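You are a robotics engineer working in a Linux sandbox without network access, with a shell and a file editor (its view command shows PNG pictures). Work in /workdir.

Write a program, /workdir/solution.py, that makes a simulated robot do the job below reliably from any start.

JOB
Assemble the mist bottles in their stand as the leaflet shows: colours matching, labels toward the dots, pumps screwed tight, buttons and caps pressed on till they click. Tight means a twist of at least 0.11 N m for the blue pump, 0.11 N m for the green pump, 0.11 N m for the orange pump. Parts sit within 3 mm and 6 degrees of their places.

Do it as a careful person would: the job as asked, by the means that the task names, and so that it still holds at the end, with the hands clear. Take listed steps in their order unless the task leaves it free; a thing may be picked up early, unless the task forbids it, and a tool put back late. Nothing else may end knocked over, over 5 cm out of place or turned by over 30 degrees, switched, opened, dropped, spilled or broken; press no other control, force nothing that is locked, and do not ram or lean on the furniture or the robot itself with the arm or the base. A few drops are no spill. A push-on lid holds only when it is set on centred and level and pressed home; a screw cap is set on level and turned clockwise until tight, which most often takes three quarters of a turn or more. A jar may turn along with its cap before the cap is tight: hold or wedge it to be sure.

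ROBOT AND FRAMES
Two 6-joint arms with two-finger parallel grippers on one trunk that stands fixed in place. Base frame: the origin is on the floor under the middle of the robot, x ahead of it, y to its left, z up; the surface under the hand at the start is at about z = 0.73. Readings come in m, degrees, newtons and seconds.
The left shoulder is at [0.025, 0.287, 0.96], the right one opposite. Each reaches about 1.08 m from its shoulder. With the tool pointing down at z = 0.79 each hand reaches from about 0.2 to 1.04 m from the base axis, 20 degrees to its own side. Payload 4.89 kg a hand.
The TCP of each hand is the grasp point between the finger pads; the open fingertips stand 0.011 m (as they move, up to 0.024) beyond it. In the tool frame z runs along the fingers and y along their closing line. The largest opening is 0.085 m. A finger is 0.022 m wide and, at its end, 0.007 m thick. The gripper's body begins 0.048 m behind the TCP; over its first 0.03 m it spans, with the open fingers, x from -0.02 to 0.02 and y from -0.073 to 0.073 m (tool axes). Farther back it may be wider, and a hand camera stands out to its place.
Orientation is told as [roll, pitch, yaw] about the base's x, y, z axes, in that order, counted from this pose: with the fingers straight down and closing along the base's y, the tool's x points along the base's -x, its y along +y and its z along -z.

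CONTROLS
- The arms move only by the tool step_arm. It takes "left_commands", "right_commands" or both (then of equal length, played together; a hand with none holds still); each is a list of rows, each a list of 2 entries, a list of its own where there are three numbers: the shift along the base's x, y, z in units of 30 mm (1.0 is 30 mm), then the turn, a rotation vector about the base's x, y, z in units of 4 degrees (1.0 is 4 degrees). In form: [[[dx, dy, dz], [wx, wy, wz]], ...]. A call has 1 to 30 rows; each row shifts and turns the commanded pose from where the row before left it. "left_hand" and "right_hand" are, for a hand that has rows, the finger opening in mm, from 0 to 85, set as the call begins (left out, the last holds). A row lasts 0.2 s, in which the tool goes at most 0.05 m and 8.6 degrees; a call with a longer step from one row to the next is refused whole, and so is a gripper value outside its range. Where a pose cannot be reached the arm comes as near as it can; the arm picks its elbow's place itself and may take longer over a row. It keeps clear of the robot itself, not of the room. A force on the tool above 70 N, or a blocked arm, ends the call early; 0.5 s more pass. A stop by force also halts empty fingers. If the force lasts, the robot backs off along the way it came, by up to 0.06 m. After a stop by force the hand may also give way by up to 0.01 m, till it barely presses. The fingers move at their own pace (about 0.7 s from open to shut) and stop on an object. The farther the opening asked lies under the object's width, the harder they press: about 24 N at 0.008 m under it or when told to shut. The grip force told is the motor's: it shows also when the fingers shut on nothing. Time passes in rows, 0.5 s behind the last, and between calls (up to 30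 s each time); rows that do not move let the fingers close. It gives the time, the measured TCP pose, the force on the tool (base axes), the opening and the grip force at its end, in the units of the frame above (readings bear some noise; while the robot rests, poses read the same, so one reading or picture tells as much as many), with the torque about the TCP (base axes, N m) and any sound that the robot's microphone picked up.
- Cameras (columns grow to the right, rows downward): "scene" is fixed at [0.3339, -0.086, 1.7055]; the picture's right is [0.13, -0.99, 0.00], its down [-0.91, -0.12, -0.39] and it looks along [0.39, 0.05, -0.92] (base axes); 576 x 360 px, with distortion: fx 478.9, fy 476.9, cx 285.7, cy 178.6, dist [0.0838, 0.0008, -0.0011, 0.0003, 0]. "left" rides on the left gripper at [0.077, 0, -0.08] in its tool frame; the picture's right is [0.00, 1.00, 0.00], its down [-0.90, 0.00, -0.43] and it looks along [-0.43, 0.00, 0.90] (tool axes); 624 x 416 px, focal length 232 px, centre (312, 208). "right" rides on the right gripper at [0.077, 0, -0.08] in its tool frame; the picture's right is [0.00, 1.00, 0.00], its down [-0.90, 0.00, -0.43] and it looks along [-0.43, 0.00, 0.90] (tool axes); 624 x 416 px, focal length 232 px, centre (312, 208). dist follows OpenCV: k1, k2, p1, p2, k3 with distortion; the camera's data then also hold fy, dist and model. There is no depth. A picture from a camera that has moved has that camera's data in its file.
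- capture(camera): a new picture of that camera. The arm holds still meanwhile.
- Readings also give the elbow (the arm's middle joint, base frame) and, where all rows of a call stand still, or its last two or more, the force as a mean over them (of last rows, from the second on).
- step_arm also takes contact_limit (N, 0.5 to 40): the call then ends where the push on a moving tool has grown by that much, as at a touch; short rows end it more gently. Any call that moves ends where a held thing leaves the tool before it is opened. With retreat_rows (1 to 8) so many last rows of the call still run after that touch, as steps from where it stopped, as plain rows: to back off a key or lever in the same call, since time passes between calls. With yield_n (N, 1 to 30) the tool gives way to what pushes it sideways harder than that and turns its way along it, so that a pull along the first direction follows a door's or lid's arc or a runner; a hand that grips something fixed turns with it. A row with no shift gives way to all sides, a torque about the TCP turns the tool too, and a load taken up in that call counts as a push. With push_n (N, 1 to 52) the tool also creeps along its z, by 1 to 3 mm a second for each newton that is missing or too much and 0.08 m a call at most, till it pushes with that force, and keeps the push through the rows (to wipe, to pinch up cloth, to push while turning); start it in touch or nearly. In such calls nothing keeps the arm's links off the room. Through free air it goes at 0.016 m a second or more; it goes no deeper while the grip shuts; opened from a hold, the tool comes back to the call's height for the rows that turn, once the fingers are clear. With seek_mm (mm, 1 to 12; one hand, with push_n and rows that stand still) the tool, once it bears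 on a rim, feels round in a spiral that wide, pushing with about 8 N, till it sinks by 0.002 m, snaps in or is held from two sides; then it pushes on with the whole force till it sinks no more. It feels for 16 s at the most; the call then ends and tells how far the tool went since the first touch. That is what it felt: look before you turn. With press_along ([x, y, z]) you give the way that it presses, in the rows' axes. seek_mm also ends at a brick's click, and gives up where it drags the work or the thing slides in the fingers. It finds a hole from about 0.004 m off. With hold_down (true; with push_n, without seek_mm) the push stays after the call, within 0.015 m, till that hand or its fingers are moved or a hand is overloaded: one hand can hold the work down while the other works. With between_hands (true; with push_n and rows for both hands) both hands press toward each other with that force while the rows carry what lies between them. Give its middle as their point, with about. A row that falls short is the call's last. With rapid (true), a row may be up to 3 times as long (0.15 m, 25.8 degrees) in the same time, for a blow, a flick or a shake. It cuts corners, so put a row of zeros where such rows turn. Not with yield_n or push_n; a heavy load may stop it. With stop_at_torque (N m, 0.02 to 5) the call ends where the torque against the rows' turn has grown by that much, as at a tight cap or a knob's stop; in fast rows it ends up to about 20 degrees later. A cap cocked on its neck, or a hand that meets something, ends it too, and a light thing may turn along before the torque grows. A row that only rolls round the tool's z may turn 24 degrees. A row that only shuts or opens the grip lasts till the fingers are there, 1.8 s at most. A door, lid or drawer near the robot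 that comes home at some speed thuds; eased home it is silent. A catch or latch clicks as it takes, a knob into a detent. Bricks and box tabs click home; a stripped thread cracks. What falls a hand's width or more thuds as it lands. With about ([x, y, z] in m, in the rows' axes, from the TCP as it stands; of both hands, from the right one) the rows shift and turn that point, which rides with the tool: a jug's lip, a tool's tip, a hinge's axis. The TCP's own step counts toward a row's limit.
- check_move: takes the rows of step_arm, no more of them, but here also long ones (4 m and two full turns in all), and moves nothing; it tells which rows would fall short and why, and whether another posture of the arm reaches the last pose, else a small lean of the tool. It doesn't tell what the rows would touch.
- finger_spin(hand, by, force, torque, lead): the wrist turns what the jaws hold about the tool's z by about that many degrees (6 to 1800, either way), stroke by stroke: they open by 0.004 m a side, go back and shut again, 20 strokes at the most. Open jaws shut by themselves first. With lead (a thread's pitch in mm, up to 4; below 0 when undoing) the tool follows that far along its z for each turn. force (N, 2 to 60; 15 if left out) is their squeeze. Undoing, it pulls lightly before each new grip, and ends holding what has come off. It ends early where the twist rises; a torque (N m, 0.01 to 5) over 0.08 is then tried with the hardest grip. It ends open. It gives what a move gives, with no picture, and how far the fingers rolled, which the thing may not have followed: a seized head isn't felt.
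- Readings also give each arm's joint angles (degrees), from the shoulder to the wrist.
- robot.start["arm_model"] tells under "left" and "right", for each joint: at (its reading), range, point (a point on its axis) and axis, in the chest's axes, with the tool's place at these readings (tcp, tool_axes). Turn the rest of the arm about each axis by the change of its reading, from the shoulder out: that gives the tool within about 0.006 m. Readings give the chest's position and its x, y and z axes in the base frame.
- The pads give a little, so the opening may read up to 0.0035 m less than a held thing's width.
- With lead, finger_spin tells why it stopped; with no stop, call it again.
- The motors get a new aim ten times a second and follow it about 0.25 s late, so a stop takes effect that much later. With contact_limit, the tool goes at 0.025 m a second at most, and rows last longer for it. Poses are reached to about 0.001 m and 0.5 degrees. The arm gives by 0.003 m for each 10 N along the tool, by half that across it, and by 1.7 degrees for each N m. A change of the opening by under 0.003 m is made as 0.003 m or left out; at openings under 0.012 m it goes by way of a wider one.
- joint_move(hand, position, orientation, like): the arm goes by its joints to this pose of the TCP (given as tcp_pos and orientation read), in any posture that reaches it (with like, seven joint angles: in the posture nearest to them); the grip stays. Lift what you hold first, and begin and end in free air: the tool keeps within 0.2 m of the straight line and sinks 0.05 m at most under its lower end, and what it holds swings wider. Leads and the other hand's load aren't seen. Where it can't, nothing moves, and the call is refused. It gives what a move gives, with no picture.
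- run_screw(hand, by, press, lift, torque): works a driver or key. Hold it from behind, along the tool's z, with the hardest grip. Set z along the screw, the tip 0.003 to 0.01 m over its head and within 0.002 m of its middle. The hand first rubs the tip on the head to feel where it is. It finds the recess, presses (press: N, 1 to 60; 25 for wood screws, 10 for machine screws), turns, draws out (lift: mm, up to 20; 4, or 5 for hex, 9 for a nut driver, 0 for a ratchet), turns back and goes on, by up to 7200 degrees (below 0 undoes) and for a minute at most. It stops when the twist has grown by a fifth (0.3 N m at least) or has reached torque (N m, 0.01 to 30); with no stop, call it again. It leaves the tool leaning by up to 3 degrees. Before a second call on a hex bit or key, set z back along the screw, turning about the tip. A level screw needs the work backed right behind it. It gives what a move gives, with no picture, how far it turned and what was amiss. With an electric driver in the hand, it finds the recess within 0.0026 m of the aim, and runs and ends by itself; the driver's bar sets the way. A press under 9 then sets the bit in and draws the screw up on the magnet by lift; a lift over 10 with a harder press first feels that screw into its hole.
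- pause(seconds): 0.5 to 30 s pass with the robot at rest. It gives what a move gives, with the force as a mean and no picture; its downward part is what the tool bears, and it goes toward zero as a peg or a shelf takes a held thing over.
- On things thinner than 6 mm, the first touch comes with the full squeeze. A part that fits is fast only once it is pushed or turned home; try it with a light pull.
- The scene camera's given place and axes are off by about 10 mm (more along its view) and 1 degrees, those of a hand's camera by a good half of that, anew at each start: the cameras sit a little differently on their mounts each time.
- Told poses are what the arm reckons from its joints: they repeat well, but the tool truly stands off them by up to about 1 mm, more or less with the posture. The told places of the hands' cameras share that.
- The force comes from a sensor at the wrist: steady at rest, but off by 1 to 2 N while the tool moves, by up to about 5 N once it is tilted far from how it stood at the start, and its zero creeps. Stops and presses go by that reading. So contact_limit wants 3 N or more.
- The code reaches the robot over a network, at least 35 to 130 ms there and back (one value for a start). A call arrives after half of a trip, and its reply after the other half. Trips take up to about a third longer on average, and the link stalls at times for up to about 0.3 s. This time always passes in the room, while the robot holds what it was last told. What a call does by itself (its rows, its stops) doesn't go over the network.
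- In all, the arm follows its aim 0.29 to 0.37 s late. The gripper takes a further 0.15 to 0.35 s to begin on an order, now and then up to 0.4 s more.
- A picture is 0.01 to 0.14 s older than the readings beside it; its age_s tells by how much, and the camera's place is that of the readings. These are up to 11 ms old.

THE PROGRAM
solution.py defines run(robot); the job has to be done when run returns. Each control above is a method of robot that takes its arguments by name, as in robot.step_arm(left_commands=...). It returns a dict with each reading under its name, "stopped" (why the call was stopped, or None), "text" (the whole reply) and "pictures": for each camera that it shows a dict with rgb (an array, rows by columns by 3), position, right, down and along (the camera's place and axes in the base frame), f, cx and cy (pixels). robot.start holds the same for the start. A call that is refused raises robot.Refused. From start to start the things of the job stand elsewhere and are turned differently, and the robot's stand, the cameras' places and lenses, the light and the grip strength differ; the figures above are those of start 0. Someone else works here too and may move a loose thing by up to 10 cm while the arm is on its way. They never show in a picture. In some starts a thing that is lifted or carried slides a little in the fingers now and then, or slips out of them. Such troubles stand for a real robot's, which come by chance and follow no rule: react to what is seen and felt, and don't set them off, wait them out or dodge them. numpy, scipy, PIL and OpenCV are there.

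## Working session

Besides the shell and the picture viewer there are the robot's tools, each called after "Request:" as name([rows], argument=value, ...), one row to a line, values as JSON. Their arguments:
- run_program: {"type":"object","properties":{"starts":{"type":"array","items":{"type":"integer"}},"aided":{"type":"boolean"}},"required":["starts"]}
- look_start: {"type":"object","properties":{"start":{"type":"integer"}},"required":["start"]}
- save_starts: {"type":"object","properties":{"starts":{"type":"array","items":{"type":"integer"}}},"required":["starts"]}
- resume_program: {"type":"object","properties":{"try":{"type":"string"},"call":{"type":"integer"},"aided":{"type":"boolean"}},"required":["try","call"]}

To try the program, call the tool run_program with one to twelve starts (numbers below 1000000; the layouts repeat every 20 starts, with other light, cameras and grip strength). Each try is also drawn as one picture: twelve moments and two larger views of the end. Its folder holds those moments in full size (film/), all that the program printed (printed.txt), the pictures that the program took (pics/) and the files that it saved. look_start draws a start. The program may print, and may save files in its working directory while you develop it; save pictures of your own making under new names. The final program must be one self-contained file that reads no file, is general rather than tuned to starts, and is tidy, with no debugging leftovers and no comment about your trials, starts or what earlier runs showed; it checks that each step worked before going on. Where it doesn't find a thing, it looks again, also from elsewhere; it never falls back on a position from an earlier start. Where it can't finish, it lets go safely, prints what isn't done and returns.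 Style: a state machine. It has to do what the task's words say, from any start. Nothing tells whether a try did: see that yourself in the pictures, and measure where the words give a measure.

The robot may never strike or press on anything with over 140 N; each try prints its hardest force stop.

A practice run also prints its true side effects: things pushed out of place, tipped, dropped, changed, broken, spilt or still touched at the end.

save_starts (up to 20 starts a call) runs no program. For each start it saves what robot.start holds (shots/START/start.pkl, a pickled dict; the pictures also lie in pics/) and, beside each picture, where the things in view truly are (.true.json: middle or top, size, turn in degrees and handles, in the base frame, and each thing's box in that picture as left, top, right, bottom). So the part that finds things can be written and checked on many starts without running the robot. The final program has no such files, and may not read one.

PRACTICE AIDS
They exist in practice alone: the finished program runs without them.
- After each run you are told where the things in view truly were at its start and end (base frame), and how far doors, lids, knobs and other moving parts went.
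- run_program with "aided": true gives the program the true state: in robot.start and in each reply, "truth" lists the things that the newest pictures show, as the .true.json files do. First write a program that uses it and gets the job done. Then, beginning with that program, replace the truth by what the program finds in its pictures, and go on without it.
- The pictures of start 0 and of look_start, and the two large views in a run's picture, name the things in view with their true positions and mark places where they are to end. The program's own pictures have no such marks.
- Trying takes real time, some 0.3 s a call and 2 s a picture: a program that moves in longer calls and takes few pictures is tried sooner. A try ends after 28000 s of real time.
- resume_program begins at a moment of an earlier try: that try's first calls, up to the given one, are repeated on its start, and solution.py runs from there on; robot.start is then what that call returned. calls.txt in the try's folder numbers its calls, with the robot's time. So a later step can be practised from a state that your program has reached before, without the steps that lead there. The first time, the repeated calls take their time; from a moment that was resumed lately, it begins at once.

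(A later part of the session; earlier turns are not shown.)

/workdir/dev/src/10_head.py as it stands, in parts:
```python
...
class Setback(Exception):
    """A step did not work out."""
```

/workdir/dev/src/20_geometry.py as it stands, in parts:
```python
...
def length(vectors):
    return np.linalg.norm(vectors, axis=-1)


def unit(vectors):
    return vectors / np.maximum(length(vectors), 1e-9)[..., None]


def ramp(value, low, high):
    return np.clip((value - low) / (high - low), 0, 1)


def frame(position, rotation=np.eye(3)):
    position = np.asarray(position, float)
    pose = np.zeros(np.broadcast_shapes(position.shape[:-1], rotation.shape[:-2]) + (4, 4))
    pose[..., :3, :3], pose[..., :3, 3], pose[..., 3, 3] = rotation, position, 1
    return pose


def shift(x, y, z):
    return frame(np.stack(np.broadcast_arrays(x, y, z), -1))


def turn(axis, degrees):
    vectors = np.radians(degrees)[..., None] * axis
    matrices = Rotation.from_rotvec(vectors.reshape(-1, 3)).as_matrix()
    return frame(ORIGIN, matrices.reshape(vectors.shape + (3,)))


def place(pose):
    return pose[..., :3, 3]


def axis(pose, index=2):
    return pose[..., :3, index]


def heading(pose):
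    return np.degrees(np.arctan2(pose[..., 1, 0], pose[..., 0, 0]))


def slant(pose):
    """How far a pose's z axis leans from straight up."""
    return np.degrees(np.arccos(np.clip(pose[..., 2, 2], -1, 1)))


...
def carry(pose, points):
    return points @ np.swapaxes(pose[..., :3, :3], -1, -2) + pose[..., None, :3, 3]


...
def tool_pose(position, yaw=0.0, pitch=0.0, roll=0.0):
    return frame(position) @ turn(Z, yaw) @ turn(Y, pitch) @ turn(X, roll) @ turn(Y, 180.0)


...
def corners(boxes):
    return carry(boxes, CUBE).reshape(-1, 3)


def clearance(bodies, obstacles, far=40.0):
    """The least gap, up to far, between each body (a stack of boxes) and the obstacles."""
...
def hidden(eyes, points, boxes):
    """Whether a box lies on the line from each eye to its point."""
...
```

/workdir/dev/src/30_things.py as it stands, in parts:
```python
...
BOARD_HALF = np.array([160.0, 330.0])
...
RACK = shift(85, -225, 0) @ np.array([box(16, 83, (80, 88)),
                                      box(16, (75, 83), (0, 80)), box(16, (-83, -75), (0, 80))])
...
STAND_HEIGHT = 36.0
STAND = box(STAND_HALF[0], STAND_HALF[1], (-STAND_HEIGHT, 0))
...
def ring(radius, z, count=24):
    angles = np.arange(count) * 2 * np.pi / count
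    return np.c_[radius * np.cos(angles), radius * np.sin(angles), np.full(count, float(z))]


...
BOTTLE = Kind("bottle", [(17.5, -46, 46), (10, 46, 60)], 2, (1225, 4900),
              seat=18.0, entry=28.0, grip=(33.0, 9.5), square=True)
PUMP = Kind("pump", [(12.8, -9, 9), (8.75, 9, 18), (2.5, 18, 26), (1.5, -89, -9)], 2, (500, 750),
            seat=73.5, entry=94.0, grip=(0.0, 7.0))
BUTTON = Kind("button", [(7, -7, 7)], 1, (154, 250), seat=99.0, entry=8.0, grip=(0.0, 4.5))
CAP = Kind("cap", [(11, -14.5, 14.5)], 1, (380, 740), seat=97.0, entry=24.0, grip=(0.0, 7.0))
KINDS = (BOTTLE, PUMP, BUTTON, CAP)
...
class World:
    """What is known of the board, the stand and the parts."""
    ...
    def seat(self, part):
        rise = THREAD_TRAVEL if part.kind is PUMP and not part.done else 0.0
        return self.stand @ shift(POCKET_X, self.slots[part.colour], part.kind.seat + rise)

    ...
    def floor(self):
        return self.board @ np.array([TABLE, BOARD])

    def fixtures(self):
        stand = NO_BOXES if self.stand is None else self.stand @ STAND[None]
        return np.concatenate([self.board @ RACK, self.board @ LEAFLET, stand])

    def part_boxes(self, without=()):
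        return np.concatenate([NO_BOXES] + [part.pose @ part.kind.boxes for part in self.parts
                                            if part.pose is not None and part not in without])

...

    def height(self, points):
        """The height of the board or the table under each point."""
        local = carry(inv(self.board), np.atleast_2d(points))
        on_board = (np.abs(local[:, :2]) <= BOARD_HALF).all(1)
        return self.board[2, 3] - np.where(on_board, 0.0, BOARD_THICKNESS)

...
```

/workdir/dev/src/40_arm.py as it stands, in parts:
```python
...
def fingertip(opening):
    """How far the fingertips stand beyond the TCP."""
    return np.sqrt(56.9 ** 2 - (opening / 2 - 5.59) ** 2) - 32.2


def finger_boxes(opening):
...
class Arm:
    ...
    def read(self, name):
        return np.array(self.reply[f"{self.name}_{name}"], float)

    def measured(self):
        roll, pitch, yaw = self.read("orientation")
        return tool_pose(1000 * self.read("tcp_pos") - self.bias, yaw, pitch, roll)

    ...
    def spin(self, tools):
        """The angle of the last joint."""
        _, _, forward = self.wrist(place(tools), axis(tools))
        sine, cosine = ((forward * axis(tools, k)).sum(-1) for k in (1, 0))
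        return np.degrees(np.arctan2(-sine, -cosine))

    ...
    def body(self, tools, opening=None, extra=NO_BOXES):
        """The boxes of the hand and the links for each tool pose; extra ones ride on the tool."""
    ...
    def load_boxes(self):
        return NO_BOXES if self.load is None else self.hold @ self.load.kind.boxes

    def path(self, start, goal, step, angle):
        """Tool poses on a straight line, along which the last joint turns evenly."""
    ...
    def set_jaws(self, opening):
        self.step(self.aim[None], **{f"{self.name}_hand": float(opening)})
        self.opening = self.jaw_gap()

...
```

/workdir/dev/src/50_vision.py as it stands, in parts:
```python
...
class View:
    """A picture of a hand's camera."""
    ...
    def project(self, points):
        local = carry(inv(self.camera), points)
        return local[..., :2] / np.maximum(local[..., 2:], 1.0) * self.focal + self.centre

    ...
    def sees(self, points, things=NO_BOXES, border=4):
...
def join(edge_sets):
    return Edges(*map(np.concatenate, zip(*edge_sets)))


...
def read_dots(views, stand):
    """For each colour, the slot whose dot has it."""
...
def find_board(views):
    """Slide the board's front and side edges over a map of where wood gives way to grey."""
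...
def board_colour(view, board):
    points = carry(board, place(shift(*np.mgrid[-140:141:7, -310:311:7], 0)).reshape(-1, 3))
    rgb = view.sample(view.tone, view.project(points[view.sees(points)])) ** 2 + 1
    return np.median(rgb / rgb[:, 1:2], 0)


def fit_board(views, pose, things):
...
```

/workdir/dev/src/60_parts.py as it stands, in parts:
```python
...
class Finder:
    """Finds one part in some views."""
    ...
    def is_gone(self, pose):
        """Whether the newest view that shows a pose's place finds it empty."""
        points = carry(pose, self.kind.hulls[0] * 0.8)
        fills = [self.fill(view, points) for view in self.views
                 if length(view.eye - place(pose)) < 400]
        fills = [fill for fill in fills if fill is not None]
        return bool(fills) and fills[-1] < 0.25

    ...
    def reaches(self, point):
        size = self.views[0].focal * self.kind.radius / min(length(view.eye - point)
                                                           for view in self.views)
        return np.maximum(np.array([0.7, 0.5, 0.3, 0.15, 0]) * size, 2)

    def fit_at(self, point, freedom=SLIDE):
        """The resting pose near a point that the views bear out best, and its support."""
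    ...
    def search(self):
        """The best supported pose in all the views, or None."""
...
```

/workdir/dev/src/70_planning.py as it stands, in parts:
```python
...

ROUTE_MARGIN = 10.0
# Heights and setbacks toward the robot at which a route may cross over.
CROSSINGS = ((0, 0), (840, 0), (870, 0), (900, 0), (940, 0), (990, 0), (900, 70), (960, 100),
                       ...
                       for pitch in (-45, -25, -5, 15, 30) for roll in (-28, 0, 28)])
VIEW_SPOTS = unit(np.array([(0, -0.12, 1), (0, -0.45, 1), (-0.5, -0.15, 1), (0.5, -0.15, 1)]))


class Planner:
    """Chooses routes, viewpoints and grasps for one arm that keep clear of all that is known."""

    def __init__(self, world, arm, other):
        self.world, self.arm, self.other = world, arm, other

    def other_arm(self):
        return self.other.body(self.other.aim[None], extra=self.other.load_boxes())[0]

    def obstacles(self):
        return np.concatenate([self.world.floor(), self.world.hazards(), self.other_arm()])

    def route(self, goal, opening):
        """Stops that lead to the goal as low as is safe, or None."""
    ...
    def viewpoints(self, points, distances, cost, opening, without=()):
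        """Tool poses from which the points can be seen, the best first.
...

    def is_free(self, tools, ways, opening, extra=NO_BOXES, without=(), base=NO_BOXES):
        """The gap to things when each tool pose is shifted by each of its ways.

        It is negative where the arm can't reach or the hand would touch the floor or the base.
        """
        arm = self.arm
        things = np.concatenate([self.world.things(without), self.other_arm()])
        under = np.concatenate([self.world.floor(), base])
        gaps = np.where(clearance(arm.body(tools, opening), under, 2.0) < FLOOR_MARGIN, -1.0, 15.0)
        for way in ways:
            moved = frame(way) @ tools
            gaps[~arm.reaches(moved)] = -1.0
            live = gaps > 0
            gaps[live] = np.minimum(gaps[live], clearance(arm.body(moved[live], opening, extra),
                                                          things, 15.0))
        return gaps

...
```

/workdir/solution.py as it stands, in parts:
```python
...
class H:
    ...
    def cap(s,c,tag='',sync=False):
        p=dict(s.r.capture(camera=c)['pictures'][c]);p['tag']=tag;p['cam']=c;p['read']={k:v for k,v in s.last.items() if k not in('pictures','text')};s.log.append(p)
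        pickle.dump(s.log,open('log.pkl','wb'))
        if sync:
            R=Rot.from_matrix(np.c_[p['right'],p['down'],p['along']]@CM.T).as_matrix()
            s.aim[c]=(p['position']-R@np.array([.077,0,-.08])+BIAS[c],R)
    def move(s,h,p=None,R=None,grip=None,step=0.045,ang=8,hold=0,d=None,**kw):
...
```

```bash
cd /workdir/dev/src
python - <<'E'
s=open('70_planning.py').read()
s=s[:s.index('    def is_free(')]
s=s.replace('''ROUTE_MARGIN = 10.0
''','''ROUTE_MARGIN, THING_MARGIN, FLOOR_MARGIN = 10.0, 2.5, 0.8
APPROACH = 45.0     # straight way of the fingers to a grasp and back
HOVER = 12.0        # room under a part that waits over its place
PLAY = 10.0         # by which the jaws open wider than a part
DEPTHS = (1.5, 3.0, 4.5, 7.0, 9.5)
''')
s=s.replace('''class Planner:''','''# hold: the part's pose in the tool frame; width: between the pads; draw: straight way back with
# the part; attitude: the tool's tilt for setting it down, or None if it goes to its seat
Plan = namedtuple("Plan", "hold width draw attitude")


class Planner:''').replace("(0.5, -0.15, 1)]))\n\n\n#","(0.5, -0.15, 1)]))\n\n#")
s+='''    def room(self, tools, ways, opening, without, base=NO_BOXES, extra=NO_BOXES):
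        """The least gap to things when each tool pose is shifted by each of the ways.

        It is negative where the arm can't reach, or where the hand would touch the floor or the
        base, to which it may come closer than to other things.
        """
        arm = self.arm
        things = np.concatenate([self.world.things(without), self.other_arm()])
        things = things[~np.isclose(things[:, None], base).all((2, 3)).any(1)]
        under = np.concatenate([self.world.floor(), base])
        gaps = np.where(clearance(arm.body(tools, opening), under, 2.0) < FLOOR_MARGIN, -1.0, 15.0)
        for way in ways:
            moved = frame(way) @ tools
            gaps[~arm.reaches(moved)] = -1.0
            live = gaps > 0
            bodies = arm.body(moved[live], opening, extra)
            gaps[live] = np.minimum(gaps[live], clearance(bodies, things, 15.0))
        return gaps

    def seat_tool(self, part, hold, width):
        """The best tool pose for seating a part that is held so, and its cost; or None."""
        kind, world = part.kind, self.world
        tools = world.seat(part) @ turn(Z, np.arange(0, 360, 360 if kind.square else 15)) @ inv(hold)
        ways = [Z * rise for rise in np.linspace(0, kind.entry + HOVER, 6)]
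        gaps = self.room(tools, ways, width + PLAY, [part], world.column(part))
        costs = (axis(tools, 0) @ axis(world.stand, 0) + np.abs(self.arm.spin(tools)) / 200
                 + 0.2 * (8 - gaps).clip(0))
        best = np.argmin(np.where(gaps > THING_MARGIN, costs, np.inf))
        return (tools[best], costs[best]) if gaps[best] > THING_MARGIN else None

    def free_spots(self, part):
        """Places on the board with room to work, the best first, and their costs."""
        world = self.world
        spots = place(world.board @ shift(*np.mgrid[-120:121:20, -280:281:20], 0)).reshape(-1, 3)
        room = clearance(frame(spots)[:, None] @ box(1, 1, (0, 120)), world.things([part]), 80.0)
        costs = (length(spots - part.last_place) / 300 - room / 12
                 + (length(spots - self.arm.shoulder) - 680).clip(0) / 50)
        chosen = []
        for k in np.argsort(costs):
            if len(chosen) < 16 and (length(spots[chosen] - spots[k]) > 35).all():
                chosen.append(k)
        return spots[chosen], costs[chosen]

    def rest_tool(self, part, hold, width, attitude):
        """The best tool pose for setting a part down with the tool so tilted, and its cost."""
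        spots, costs = self.free_spots(part)
        foot = np.r_[place(attitude @ hold)[:2], carry(attitude @ hold, part.kind.points)[:, 2].min()]
        turned = turn(Z, np.arange(0, 360, 30)) @ frame(-foot) @ attitude
        tools = (frame(spots)[:, None] @ turned).reshape(-1, 4, 4)
        ways = [ORIGIN, Z * HOVER * 2, -axis(tools) * APPROACH]
        gaps = self.room(tools, ways, width + PLAY, [part], extra=hold @ part.kind.boxes)
        costs = (np.repeat(costs - costs[0], len(turned)) + np.abs(self.arm.spin(tools)) / 200
                 + 0.3 * (15 - gaps))
        best = np.argmin(np.where(gaps > 6, costs, np.inf))
        return (tools[best], costs[best]) if gaps[best] > 6 else None

    def grasps(self, part, across):
        """Tool poses that take a part across its axis or by its ends, their costs, the width."""
        kind, pose = part.kind, part.pose
        if across:
            lying = 5 < slant(pose) < 175 and not kind.square
            first = unit(np.cross(Z, axis(pose))) if lying else axis(pose, 0)
            closing = turn(axis(pose), np.arange(0, 360, 90 if kind.square else 15))[:, :3, :3] @ first
        else:
            closing = np.array([axis(pose), -axis(pose)])
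        closing = closing[np.abs(closing[:, 2]) < 0.52]
        width = 2 * (kind.radius if across else kind.half_length)
        down = unit(closing * closing[:, 2:] - Z)
        steepest = frame(ORIGIN, np.stack([np.cross(closing, down), closing, down], -1))
        along, deepest = kind.grip
        way, tilt, along, aside, depth = np.array(list(itertools.product(
            range(len(closing)), np.arange(-60, 61, 7.5), {along, 0.6 * along},
            (0, -2.5, 2.5, -5, 5), [d for d in DEPTHS if d <= deepest]))).reshape(-1, 5).T
        tools = (frame(place(pose) + along[:, None] * axis(pose)) @ steepest[np.int32(way)]
                 @ turn(Y, tilt) @ shift(aside, 0, depth - fingertip(width)))
        costs = (np.abs(tilt) / 40 + 3 * np.abs(tools[:, 2, 1]) + 0.15 * np.abs(aside)
                 - 2.5 * np.log(np.minimum(depth, 11 - np.abs(aside)))
                 + np.abs(self.arm.spin(tools)) / 250
                 + (along if slant(pose) > 45 else -along) / 20)
        innermost = carry(inv(tools) @ pose, kind.points)[..., 2].min(1)
        closed = clearance(tools[:, None] @ finger_boxes(width), self.world.floor(), 2.0)
        keep = self.arm.reaches(tools) & (innermost > -26) & (closed >= FLOOR_MARGIN)
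        return tools[keep], costs[keep], width

    @staticmethod
    def endings(part, tools, across):
        """What may follow the grasps, the most useful first: seat the part, stand it up, lay it
        down, move it as it is. Yields extra costs and the tool's tilts for setting it down."""
        holds, lean = inv(tools) @ part.pose, slant(part.pose)
        bend = np.degrees(np.arctan2(holds[:, 0, 2], -holds[:, 2, 2]))
        if across:
            limit = 50 if part.kind is PUMP and lean > 20 else 1
            yield np.where(np.abs(bend) < limit, np.abs(bend) / 20, np.inf)[None], None
        if part.kind is PUMP:
            return
        # A button is too short for a full quarter turn near the floor, but it rights itself.
        slack = np.array([0.0, 12.0, 24.0] if part.kind is BUTTON else [0.0])[:, None]
        for goal in [0] * across + [90] * (across and lean > 105):
            pitch = bend - np.sign(bend) * (goal + slack)
            costs = np.where(np.abs(pitch) <= 60, np.abs(pitch) / 40 + slack / 12, np.inf)
            yield costs, tool_pose(ORIGIN, 0.0, pitch)
        yield np.zeros((1, len(tools))), frame(ORIGIN, tools[None, :, :3, :3])

    def plan(self, part, aside=False):
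        """The best way to take a part and to go on with it, or None."""
        for across in (True, False) if part.kind in (BUTTON, CAP) else (True,):
            tools, costs, width = self.grasps(part, across)
            for extra, attitudes in self.endings(part, tools, across) if len(tools) else ():
                if attitudes is not None or not aside:
                    plan = self.best_plan(part, tools, width, costs + extra, attitudes)
                    if plan:
                        return plan
        return None

    def best_plan(self, part, tools, width, costs, attitudes):
        draw = PUMP.entry if part.kind is PUMP and slant(part.pose) <= 20 else APPROACH
        useful = np.isfinite(costs).any(0)
        ways = [-axis(tools[useful]) * back for back in np.linspace(0, draw, 4)]
        gaps = np.full(len(tools), -1.0)
        gaps[useful] = self.room(tools[useful], ways, width + PLAY, [part], self.world.beneath(part))
        costs = np.where(gaps > THING_MARGIN, costs + 0.4 * (10 - gaps).clip(0), np.inf)
        plans, ends = [], {}
        for flat in np.argsort(costs, None)[:np.isfinite(costs).sum()]:
            option, k = np.unravel_index(flat, costs.shape)
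            hold = inv(tools[k]) @ part.pose
            attitude = None if attitudes is None else attitudes[option, k]
            key = (*hold[:3, (0 if part.kind.square else 2):].round(1).ravel(),
                   *(() if attitude is None else attitude[2].round(1)))
            if key not in ends:
                ends[key] = (self.seat_tool(part, hold, width) if attitude is None
                             else self.rest_tool(part, hold, width, attitude))
            if ends[key]:
                plans.append((costs[option, k] + ends[key][1], Plan(hold, width, draw, attitude)))
            if len(plans) == 4 or len(ends) > 150:
                break
        return min(plans, key=lambda plan: plan[0])[1] if plans else None


'''
open('70_planning.py','w').write(s)
s=open('30_things.py').read()
s=s.replace('''    def height(self, points):''','''    def column(self, part):
        """The stand and the mounted parts that a part goes on."""
        others = [other for other in self.parts
                  if other is part or other.colour != part.colour or not other.mounted]
        return np.concatenate([self.stand @ STAND[None], self.part_boxes(others)])

    def beneath(self, part):
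        """The things that lie straight under a part's middle."""
        things = self.things([part])
        local = carry(inv(things), place(part.pose)[None])[:, 0]
        return things[(np.abs(local[:, :2]) < 1).all(1) & (local[:, 2] > 1)]

    def height(self, points):''')
open('30_things.py','w').write(s)
E
cat > 80_job.py <<'E'
# ----------------------------------------------------------------------------------------- the job

State = enum.Enum("State", "FIND_STAND CALIBRATE CHOOSE SURVEY LOOK PICK SET_DOWN FIT SCREW "
                           "INSPECT RECOVER FINISH")

LOOKOUTS = ((480, 250, 1060), (600, 200, 1080), (380, 330, 1080))
PARKING = (400, 450, 1030)
CALIBRATION_TURNS = ((0, -25, 0), (0, 25, 0), (75, 0, -20), (-80, -25, 0), (-100, 20, 20),
                     (-160, -15, 0))
MAX_ATTEMPTS = 9


class Job:
    def __init__(self, robot):
        self.robot = robot
        self.world = World()
        self.arms = [Arm(robot, "left"), Arm(robot, "right")]
        self.arm = self.arms[0]       # the one at work
        self.views = []               # the pictures since a part was last moved
        self.close_views = []         # those of them that were taken for the part at hand
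        self.part = None
        self.plan = None
        self.lookouts = list(LOOKOUTS)

    # ---- means that the states share

    def other(self, arm):
        return self.arms[arm is self.arms[0]]

    def planner(self, arm=None):
        arm = arm or self.arm
        return Planner(self.world, arm, self.other(arm))

    def go(self, goal, opening=None, arm=None, settle=0):
        """Travel to a pose; the jaws narrow before the way and widen after it."""
        arm = arm or self.arm
        narrow = opening if opening is not None and opening < arm.opening - 3 else None
        stops = self.planner(arm).route(goal, narrow or arm.opening)
        if stops is None:
            raise Setback(f"the {arm.name} arm finds no free way")
        arm.move(*stops, opening=narrow, settle=settle)
        if opening is not None and opening > arm.opening + 1:
            arm.set_jaws(opening)

    def park(self, arm):
        goal = tool_pose(np.multiply(PARKING, (1, arm.side, 1)))
        if length(place(arm.aim) - place(goal)) > 20:
            self.go(goal, arm=arm)

    def use(self, arm):
        self.park(self.other(arm))
        self.arm = arm

    def arm_near(self, point):
        return self.arm if abs(point[1]) < 40 else self.arms[int(point[1] < 0)]

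    def snap(self, arm=None):
        """Take a picture; it also tells just where the tool stands."""
        arm = arm or self.arm
        picture = self.robot.capture(camera=arm.name)["pictures"][arm.name]
        screens = np.concatenate([self.planner(arm).other_arm(), arm.aim @ arm.load_boxes()])
        view = View(arm, picture, screens)
        arm.bias += 0.2 * (place(arm.measured()) - place(view.tool))
        arm.aim = view.tool
        self.views = self.views[-24:] + [view]
        return view

    def look_at(self, points, distances, cost, without=(), opening=None):
        opening = None if self.arm.load else min(self.arm.opening, opening or 40.0)
        planner = self.planner()
        width = opening or self.arm.opening
        for tool in planner.viewpoints(points, distances, cost, width, without)[:12]:
            if planner.route(tool, width):
                self.go(tool, opening, settle=2)
                return self.snap()
        raise Setback("there is no viewpoint")

    def review(self):
        """Forget loose parts whose places are seen empty, and look for the unknown ones."""
        for part in self.world.parts:
            if part.pose is not None and not part.mounted:
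                if Finder(self.world, part, self.views[-1:]).is_gone(part.pose):
                    part.pose = None
        for kind in (BOTTLE, PUMP, CAP, BUTTON):
            for part in self.world.parts:
                if part.kind is kind and part.pose is None and part is not self.arm.load:
                    part.pose = Finder(self.world, part, self.views).search()
                    if part.pose is not None:
                        part.last_place = place(part.pose)

    def missing(self):
        return [part for part in self.world.parts
                if part.pose is None and part is not self.arm.load and part.attempts < MAX_ATTEMPTS]

    # ---- the states

    def find_stand(self):
        if not self.lookouts:
            print("The board and the stand were not found.")
            return State.FINISH
        lookout, views = self.lookouts.pop(0), []
        for arm in self.arms:
            arm.move(shift(0, 0, max(0, 1000 - arm.aim[2, 3])) @ arm.aim,
                     tool_pose(np.multiply(lookout, (1, arm.side, 1))), settle=2)
            views.append(self.snap(arm))
        self.world.board = find_board(views)
        if self.world.board is None:
            return State.FIND_STAND
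        for view in views:
            view.arm.board_colour = board_colour(view, self.world.board)
        fits = [find_stand(view, self.world.board[2, 3] + STAND_HEIGHT) for view in views]
        stand, backing = max(fits, key=lambda fit: fit[1])
        if backing < 0.35:
            return State.FIND_STAND
        self.world.stand = stand
        return State.CALIBRATE

    def calibrate(self):
        world = self.world
        for arm in self.arms:
            self.use(arm)
            views = []
            for yaw, pitch, roll in CALIBRATION_TURNS:
                attitude = tool_pose(ORIGIN, yaw * arm.side, pitch, roll * arm.side)
                spots = carry(attitude @ CAMERA, np.arange(170, 330, 15)[:, None] * unit(Z - 0.3 * Y))
                tools = frame(place(world.stand) - spots) @ attitude
                tools = tools[arm.reaches(tools)]
                tools = tools[clearance(arm.body(tools), self.planner().obstacles()) > 12]
                if len(tools) and self.planner().route(tools[0], arm.opening):
                    self.go(tools[0], settle=2)
                    views.append(self.snap())
            stand, backing = calibrate(arm, views, world.stand) if len(views) > 3 else (None, 0)
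            if backing < 0.4:
                arm.mount = np.eye(4)
                return State.FIND_STAND
            world.stand = stand
        world.slots = read_dots(self.views, world.stand)
        world.board[2, 3] = world.stand[2, 3] - STAND_HEIGHT
        world.board = fit_board(self.views, world.board, world.fixtures())[0]
        self.review()
        return State.SURVEY

    def survey(self):
        """Look wherever a missing part may lie unseen, the likeliest places first."""
        world = self.world
        grid = place(shift(*np.mgrid[-330:211:20, -470:471:20], 0))
        cells = carry(world.board, grid)
        cells[..., 2] = world.height(cells.reshape(-1, 3)).reshape(grid.shape[:2]) + 7
        odds = np.exp(-length((np.abs(grid[..., :2]) - BOARD_HALF).clip(0)) / 150)
        odds[hidden(cells + 60 * Z, cells, world.fixtures()[len(RACK):])] = 0
        for _ in range(16):
            missing = self.missing()
            if not missing:
                break
            chance = odds * sum(1 if part.last_place is None else
                                0.1 + np.exp(-(length(cells - part.last_place) / 150) ** 2)
                                for part in missing)
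            for view in self.views:
                chance *= 1 - 0.8 * view.sees(cells, world.things()) * ramp(
                    length(cells - view.eye), 480, 330)
            best = np.unravel_index((chance * gaussian_filter(chance, 3)).argmax(), chance.shape)
            target = cells[best]
            odds[length(cells - target) < 30] *= 0.3
            self.use(self.arm_near(target))
            earlier = [view for view in self.views if view.sees(target[None], world.things())[0]]
            try:
                self.look_at(target + ring(6, 0, 4), (270, 330), lambda ways: 2 * (1 - ways[:, 2])
                             + sameness(ways, target, earlier), opening=FULL_OPENING)
            except Setback:
                odds[length(cells - target) < 60] = 0
            self.review()
        for part in self.missing():
            print(f"The {part.name} was not found.")
            part.attempts = MAX_ATTEMPTS
        world.surveyed = all(part.pose is not None for part in world.parts if part.kind is BOTTLE)
        return State.CHOOSE


def sameness(ways, target, views):
    """How much each direction from a target repeats those of some views."""
    return sum(2 * np.exp((ways @ unit(view.eye - target) - 1) / 0.35) for view in views)
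E
cat > 99_collect.py <<'E'


def run(robot):
    job = dev_start(robot)
    state = State.FIND_STAND
    while state is not State.CHOOSE and state is not State.FINISH:
        dev_state(job, state)
        state = getattr(job, state.name.lower())()
    dev_state(job, state)
    for part in sorted(job.world.parts, key=lambda p: 0 if p.pose is None else p.pose[1, 3]):
        if part.pose is None or (part.kind is PUMP and part.colour != 'orange'):
            continue
        job.part = part
        job.use(job.arm_near(place(part.pose)))
        views = []
        for k in range(3):
            target = place(part.pose)
            lying = 30 < slant(part.pose) < 150 and part.kind is not BOTTLE
            def cost(ways):
                c = ((np.degrees(np.arcsin(ways[:, 2])) - 48) / 25) ** 2 + sameness(ways, target, views)
                if lying and k < 2: c = c - 2 * ramp((1 - 2 * k) * ways @ axis(part.pose), 0.3, 0.8)
                return c
            try:
                views.append(job.look_at(carry(part.pose, part.kind.points[::4]), (170, 210) if part.kind is BOTTLE else (120, 150, 190), cost, [part]))
            except Setback as e:
                print('setback', part.name, e)
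        job.close_views = views
        if views:
            part.pose, b = Finder(job.world, part, views).fit_at(place(part.pose), SLIDE_AND_RISE)
            print(part.name, place(part.pose).round(1), round(slant(part.pose)), round(b, 2))
        dev_state(job, State.LOOK)
E
cat > ../tail.py <<'E'


# ============================== development only ==============================
import pickle as _pk, time as _tm
np.set_printoptions(suppress=True, precision=2, linewidth=160)


class Recorder:
    def __init__(s, robot):
        s._r, s.start, s.Refused, s.n, s.t = robot, robot.start, robot.Refused, 0, 0
        s.f = open('log.pkl', 'wb'); s.put(('start', {}, dict(robot.start)))
    def put(s, x): _pk.dump(x, s.f); s.f.flush()
    def __getattr__(s, name):
        def call(**kw):
            s.n += 1
            r = getattr(s._r, name)(**kw)
            s.t = r.get('time', s.t)
            d = dict(r)
            if r.get('pictures'):
                for p in r['pictures'].values(): p['call'] = s.n
                d['pictures'] = {c: dict(p, rgb=cv2.imencode('.png', p['rgb'])[1]) for c, p in r['pictures'].items()}
            s.put((name, kw, d))
            if r.get('heard') or (r.get('stopped') and 'as much as was asked' not in r['stopped']): print('   [%d] %s heard=%s stopped=%s' % (s.n, name, r.get('heard'), r.get('stopped')))
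            return r
        return call


_vi = View.__init__
def _view_init(self, arm, picture, screens):
    _vi(self, arm, picture, screens); self.call = picture.get('call')
View.__init__ = _view_init


def dev_pack(job):
    def pk(x):
        if isinstance(x, Arm): return ('@arm', job.arms.index(x))
        if isinstance(x, Part): return ('@part', job.world.parts.index(x))
        if isinstance(x, View): return ('@view', x.call, job.arms.index(x.arm), x.fingers, x.screens)
        if isinstance(x, Kind): return ('@kind', KINDS.index(x))
        if isinstance(x, Plan): return ('@plan', tuple(x))
        if isinstance(x, list): return [pk(y) for y in x]
        if isinstance(x, set): return ('@set', [pk(y) for y in x])
        return x
    def d(o, skip): return {k: pk(v) for k, v in vars(o).items() if k not in skip}
    return dict(job=d(job, ('robot', 'world', 'arms')), world=d(job.world, ('parts',)), parts=[d(p, ()) for p in job.world.parts], arms=[d(a, ('robot',)) for a in job.arms])


def dev_unpack(job, snap, log):
    cache = {}
    def up(x):
        if isinstance(x, list): return [up(y) for y in x]
        if isinstance(x, tuple) and x and isinstance(x[0], str) and x[0][:1] == '@':
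            if x[0] == '@arm': return job.arms[x[1]]
            if x[0] == '@part': return job.world.parts[x[1]]
            if x[0] == '@kind': return KINDS[x[1]]
            if x[0] == '@plan': return Plan(*x[1])
            if x[0] == '@set': return set(up(x[1]))
            if x[1] not in cache:
                arm = job.arms[x[2]]; p = dict(log[x[1]][2]['pictures'][arm.name]); p['rgb'] = cv2.imdecode(p['rgb'], 1)
                cache[x[1]] = View(arm, p, x[4]); cache[x[1]].fingers = x[3]
            return cache[x[1]]
        return x.copy() if isinstance(x, np.ndarray) else x
    for o, d in [*zip(job.arms, snap['arms']), *zip(job.world.parts, snap['parts']), (job.world, snap['world']), (job, snap['job'])]:
        for k, v in d.items(): setattr(o, k, up(v))


def dev_load(path):
    calls, snaps = [], []
    with open(path, 'rb') as f:
        while True:
            try: x = _pk.load(f)
            except (EOFError, _pk.UnpicklingError): break
            (snaps if x[0] == '@state' else calls).append(x)
    return calls, snaps


_T0 = _tm.time()
def dev_start(robot):
    return Job(Recorder(robot))


def dev_state(job, state):
    r = job.robot
    r.put(('@state', state.name, r.n, dev_pack(job)))
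    print('[%d] t=%.0f real=%.0f cpu=%.0f %s %s %s' % (r.n, r.t, _tm.time() - _T0, _tm.process_time(), state.name, job.part.name if job.part else '', job.arm.name))
E
cat > ../build.py <<'E'
import sys,glob
# build.py final | dev | <experiment file>
mode=sys.argv[1]
src=''.join(open(f).read() for f in sorted(glob.glob('/workdir/dev/src/[1-8]*.py')))
if mode=='final': src+=open('/workdir/dev/src/90_run.py').read()
else: src+=open('/workdir/dev/tail.py').read()+open(f'/workdir/dev/src/99_{mode}.py').read()
open(sys.argv[2] if len(sys.argv)>2 else '/workdir/solution.py','w').write(src)
print(len(src.splitlines()),'lines')
E
cat > ../off.py <<'E'
# offline access to the program and the logs
import sys,glob,pickle,types,numpy as np,cv2
src=''.join(open(f).read() for f in sorted(glob.glob('/workdir/dev/src/[1-8]*.py')))+open('/workdir/dev/tail.py').read()
open('/tmp/prog_dev.py','w').write(src); sys.path.insert(0,'/tmp'); sys.dont_write_bytecode=True
import prog_dev as P
from prog_dev import *
class Fake:
    Refused=RuntimeError
    def __init__(s,start): s.start=start
def load(run):
    return dev_load(glob.glob(f'/workdir/runs/{run}*/log.pkl')[0])
def job_at(log,k):
    calls,snaps=log; job=Job(Fake(calls[0][2])); dev_unpack(job,snaps[k][3],calls); return job
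def picture(log,n):
    p=list(log[0][n][2]['pictures'].values())[0]; return cv2.imdecode(p['rgb'],1)
def truth(log,upto=10**9):
    T={}
    for c in log[0][:upto+1]:
        for t in c[2].get('truth') or []:
            T[t['name'].replace('mist ','').replace('spray ','').replace('dust ','')]=t
    return T
def tile(view,point,size=60,scale=4,draw=(),text='',gamma=1):
    u=view.project(np.array([point]))[0]; M=np.array([[-scale,0,scale*u[0]+size*scale/2],[0,-scale,scale*u[1]+size*scale/2]])
    im=view.rgb[...,::-1] if gamma==1 else np.uint8(255*(view.rgb[...,::-1]/255)**gamma)
    im=cv2.warpAffine(np.ascontiguousarray(im),M,(int(size*scale),)*2,flags=cv2.INTER_CUBIC)
    for pts,col in draw:
        for q in view.project(pts)@M[:,:2].T+M[:,2]: cv2.circle(im,(int(round(q[0])),int(round(q[1]))),1,col,-1)
    cv2.putText(im,text,(3,12),0,.42,(0,255,255),1); return im
def sheet(ims,cols,out='/workdir/dev/m.png'):
    ims=list(ims)
    while len(ims)%cols: ims.append(ims[0]*0)
    cv2.imwrite(out,np.vstack([np.hstack(ims[i:i+cols]) for i in range(0,len(ims),cols)]))
E
cd /workdir; cat > dev/t10.py <<'E'
from off import *
import time
L=pickle.load(open('/workdir/runs/004_start0/log.pkl','rb'))
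st=pickle.load(open('/workdir/shots/0/start.pkl','rb'))
job=Job(Fake(st))
for arm in job.arms:
    print(arm.name,'spin',arm.spin(arm.aim),st[arm.name+'_joint angles'],'elbow',st[arm.name+'_elbow'],corners(arm.body(arm.aim[None])[0][-1:])[1::2].mean(0))
    p=arm.path(arm.aim,tool_pose((600,0,900),100,20,10),45,8);print(len(p),np.abs(p[-1]-tool_pose((600,0,900),100,20,10)).max())
    V=[View(arm,p,NO_BOXES) for p in L if p['tag']=='cal' and p['cam']==arm.name]
    for p,v in zip([p for p in L if p['tag']=='cal' and p['cam']==arm.name],V): print(round(arm.spin(v.tool),1),p['read'][arm.name+'_joint angles'][-1],end='; ')
    t=time.time();s,b=find_stand(V[1],778);print('\n',place(s),heading(s),b,time.time()-t)
    t=time.time();s,b=calibrate(arm,V[:10],s);print(place(s),heading(s),b,place(arm.mount),Rotation.from_matrix(arm.mount[:3,:3]).as_rotvec(degrees=True),time.time()-t)
import json
for n in range(40):
    st=pickle.load(open(f'/workdir/shots/{n}/start.pkl','rb'));job=Job(Fake(st))
    V=[View(a,st['pictures'][a.name],NO_BOXES) for a in job.arms]
    T={t['name']:t for c in('scene','left') for t in json.load(open(f'/workdir/shots/{n}/pics/000_{c}.true.json'))['things']}
    b=find_board(V)
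    if b is None: print(n,'no board');continue
    for v in V: v.arm.board_colour=board_colour(v,b)
    f=[find_stand(v,778) for v in V]
    print(n,(place(b)-1000*np.array(T['mist bottle board']['centre']))[:2],[(None if s is None else (place(s)-1000*np.array(T['bottle stand']['centre']))[:2].round().tolist(),round(float(k),2)) for s,k in f])
E
cd dev; python t10.py
```

```text
left spin 14.869995137882785 [14.9, 5.8, 0.0, 92.3, 98.1, 90.0, 14.9] elbow [0.1001, 0.4017, 1.3829] [  73.2   277.65 1444.6 ]
14 1.3877787807814457e-16
22.9 22.9; 23.6 23.6; 90.9 90.9; 163.6 163.6; 102.8 102.9; 25.3 25.3; 18.2 18.1; -43.5 -43.5; -113.0 -113.0; -35.0 -35.0; 22.9 22.9; 
 [668.15  -2.21 779.33] 0.6859383401949106 0.8624208466045056 0.2653036117553711
[669.48  -0.17 778.  ] 0.08047321634081155 0.7546292729828491 [ 0.5  -0.43  1.42] [-0.27  0.24  0.65] 2.588718891143799
right spin 12.255728013210051 [-12.3, 3.6, 0.0, 107.4, 110.9, 90.0, -12.3] elbow [0.0869, -0.4191, 1.384] [ 118.17 -295.71 1446.15]
14 1.1102230246251565e-16
-23.1 23.0; -23.8 23.7; 43.3 -43.4; 113.0 -113.1; 48.9 -49.0; -25.7 25.6; -18.2 18.1; -91.1 91.1; -163.3 163.2; -80.1 80.1; -23.5 23.4; 
 [672.64   7.54 774.77] -0.43018699788169434 0.9075297539878642 0.18442535400390625
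[667.82   0.34 777.09] -0.033272087848173516 0.7646182138595499 [-6.63 -0.37 -3.72] [ 0.8  -0.06 -0.44] 1.9160587787628174
0 [1. 0.] [([-2.0, -1.0], 0.8), (None, 0.0)]
1 [5. 0.] [([-9.0, -1.0], 0.88), ([3.0, 4.0], 0.92)]
2 [1. 6.] [([-7.0, 4.0], 0.9), ([10.0, 1.0], 0.9)]
3 [7. 6.] [([2.0, 9.0], 0.94), ([6.0, 1.0], 0.9)]
4 [3. 2.] [([6.0, 2.0], 0.9), ([1.0, 4.0], 0.9)]
5 [-5.  2.] [([-4.0, -0.0], 0.86), (None, 0.0)]
6 [ 3. 10.] [([2.0, 12.0], 0.87), ([2.0, -6.0], 0.72)]
7 [-1. -2.] [([-4.0, 1.0], 0.81), ([2.0, -7.0], 0.88)]
8 [ -3. -14.] [([-7.0, -3.0], 0.88), (None, 0.0)]
9 [ 3. -2.] [([6.0, -4.0], 0.93), ([-1.0, -2.0], 0.8)]
10 [-1.  4.] [([-3.0, 5.0], 0.87), ([0.0, -4.0], 0.75)]
11 [ 9. -8.] [(None, 0.0), ([8.0, -7.0], 0.9)]
12 [-7. -2.] [([-12.0, 2.0], 0.79), (None, 0.0)]
13 [5. 0.] [(None, 0.0), ([2.0, 2.0], 0.94)]
14 [-7. -4.] [([-9.0, -3.0], 0.79), (None, 0.0)]
15 [ 1. -2.] [([4.0, -1.0], 0.9), ([4.0, -4.0], 0.89)]
16 [ 7. -2.] [([8.0, -1.0], 0.91), ([0.0, 2.0], 0.91)]
17 [-11.   0.] [([-9.0, -3.0], 0.89), (None, 0.0)]
18 [5. 0.] [([3.0, -4.0], 0.93), (None, 0.0)]
19 [-1.  0.] [([-5.0, 4.0], 0.82), ([4.0, -4.0], 0.81)]
20 [1. 0.] [([1.0, 4.0], 0.9), ([-2.0, -7.0], 0.72)]
21 [ 1. -4.] [([1.0, -6.0], 0.83), ([-4.0, -1.0], 0.87)]
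22 [1. 6.] [([0.0, 5.0], 0.83), (None, 0.0)]
23 [-1.  2.] [([-5.0, 2.0], 0.9), ([1.0, 0.0], 0.77)]
24 [-5. -2.] [([-5.0, -1.0], 0.88), ([-2.0, -5.0], 0.92)]
25 [-5. -2.] [([-10.0, 7.0], 0.89), ([-8.0, -4.0], 0.82)]
26 [-1.  2.] [(None, 0.0), ([-2.0, -2.0], 0.86)]
27 [ 3. -6.] [([9.0, 3.0], 0.75), ([-3.0, -8.0], 0.87)]
28 [-3.  6.] [([0.0, 7.0], 0.92), ([-2.0, -2.0], 0.9)]
29 [7. 2.] [([8.0, 8.0], 0.88), ([3.0, 1.0], 0.9)]
30 [7. 4.] [([4.0, 4.0], 0.89), ([-38.0, -25.0], 0.26)]
31 [-3.  4.] [([2.0, 2.0], 0.93), ([-9.0, 1.0], 0.85)]
32 [ 5. -2.] [([-1.0, 3.0], 0.83), ([8.0, -3.0], 0.91)]
33 [-7.  4.] [([-6.0, 1.0], 0.9), (None, 0.0)]
34 [-3. -4.] [([-2.0, -6.0], 0.83), ([-0.0, 3.0], 0.78)]
35 [-3.  2.] [([-3.0, 4.0], 0.88), ([1.0, -2.0], 0.7)]
36 [3. 6.] [(None, 0.0), ([3.0, 2.0], 0.9)]
37 [-3.  0.] [([4.0, -3.0], 0.86), ([-2.0, 2.0], 0.91)]
38 [1. 0.] [([-1.0, 3.0], 0.92), ([-74.0, -33.0], 0.22)]
39 [-9.  0.] [([-8.0, -6.0], 0.91), (None, 0.0)]
```

```bash
cd /workdir; python dev/build.py collect
```

```text
1395 lines
```

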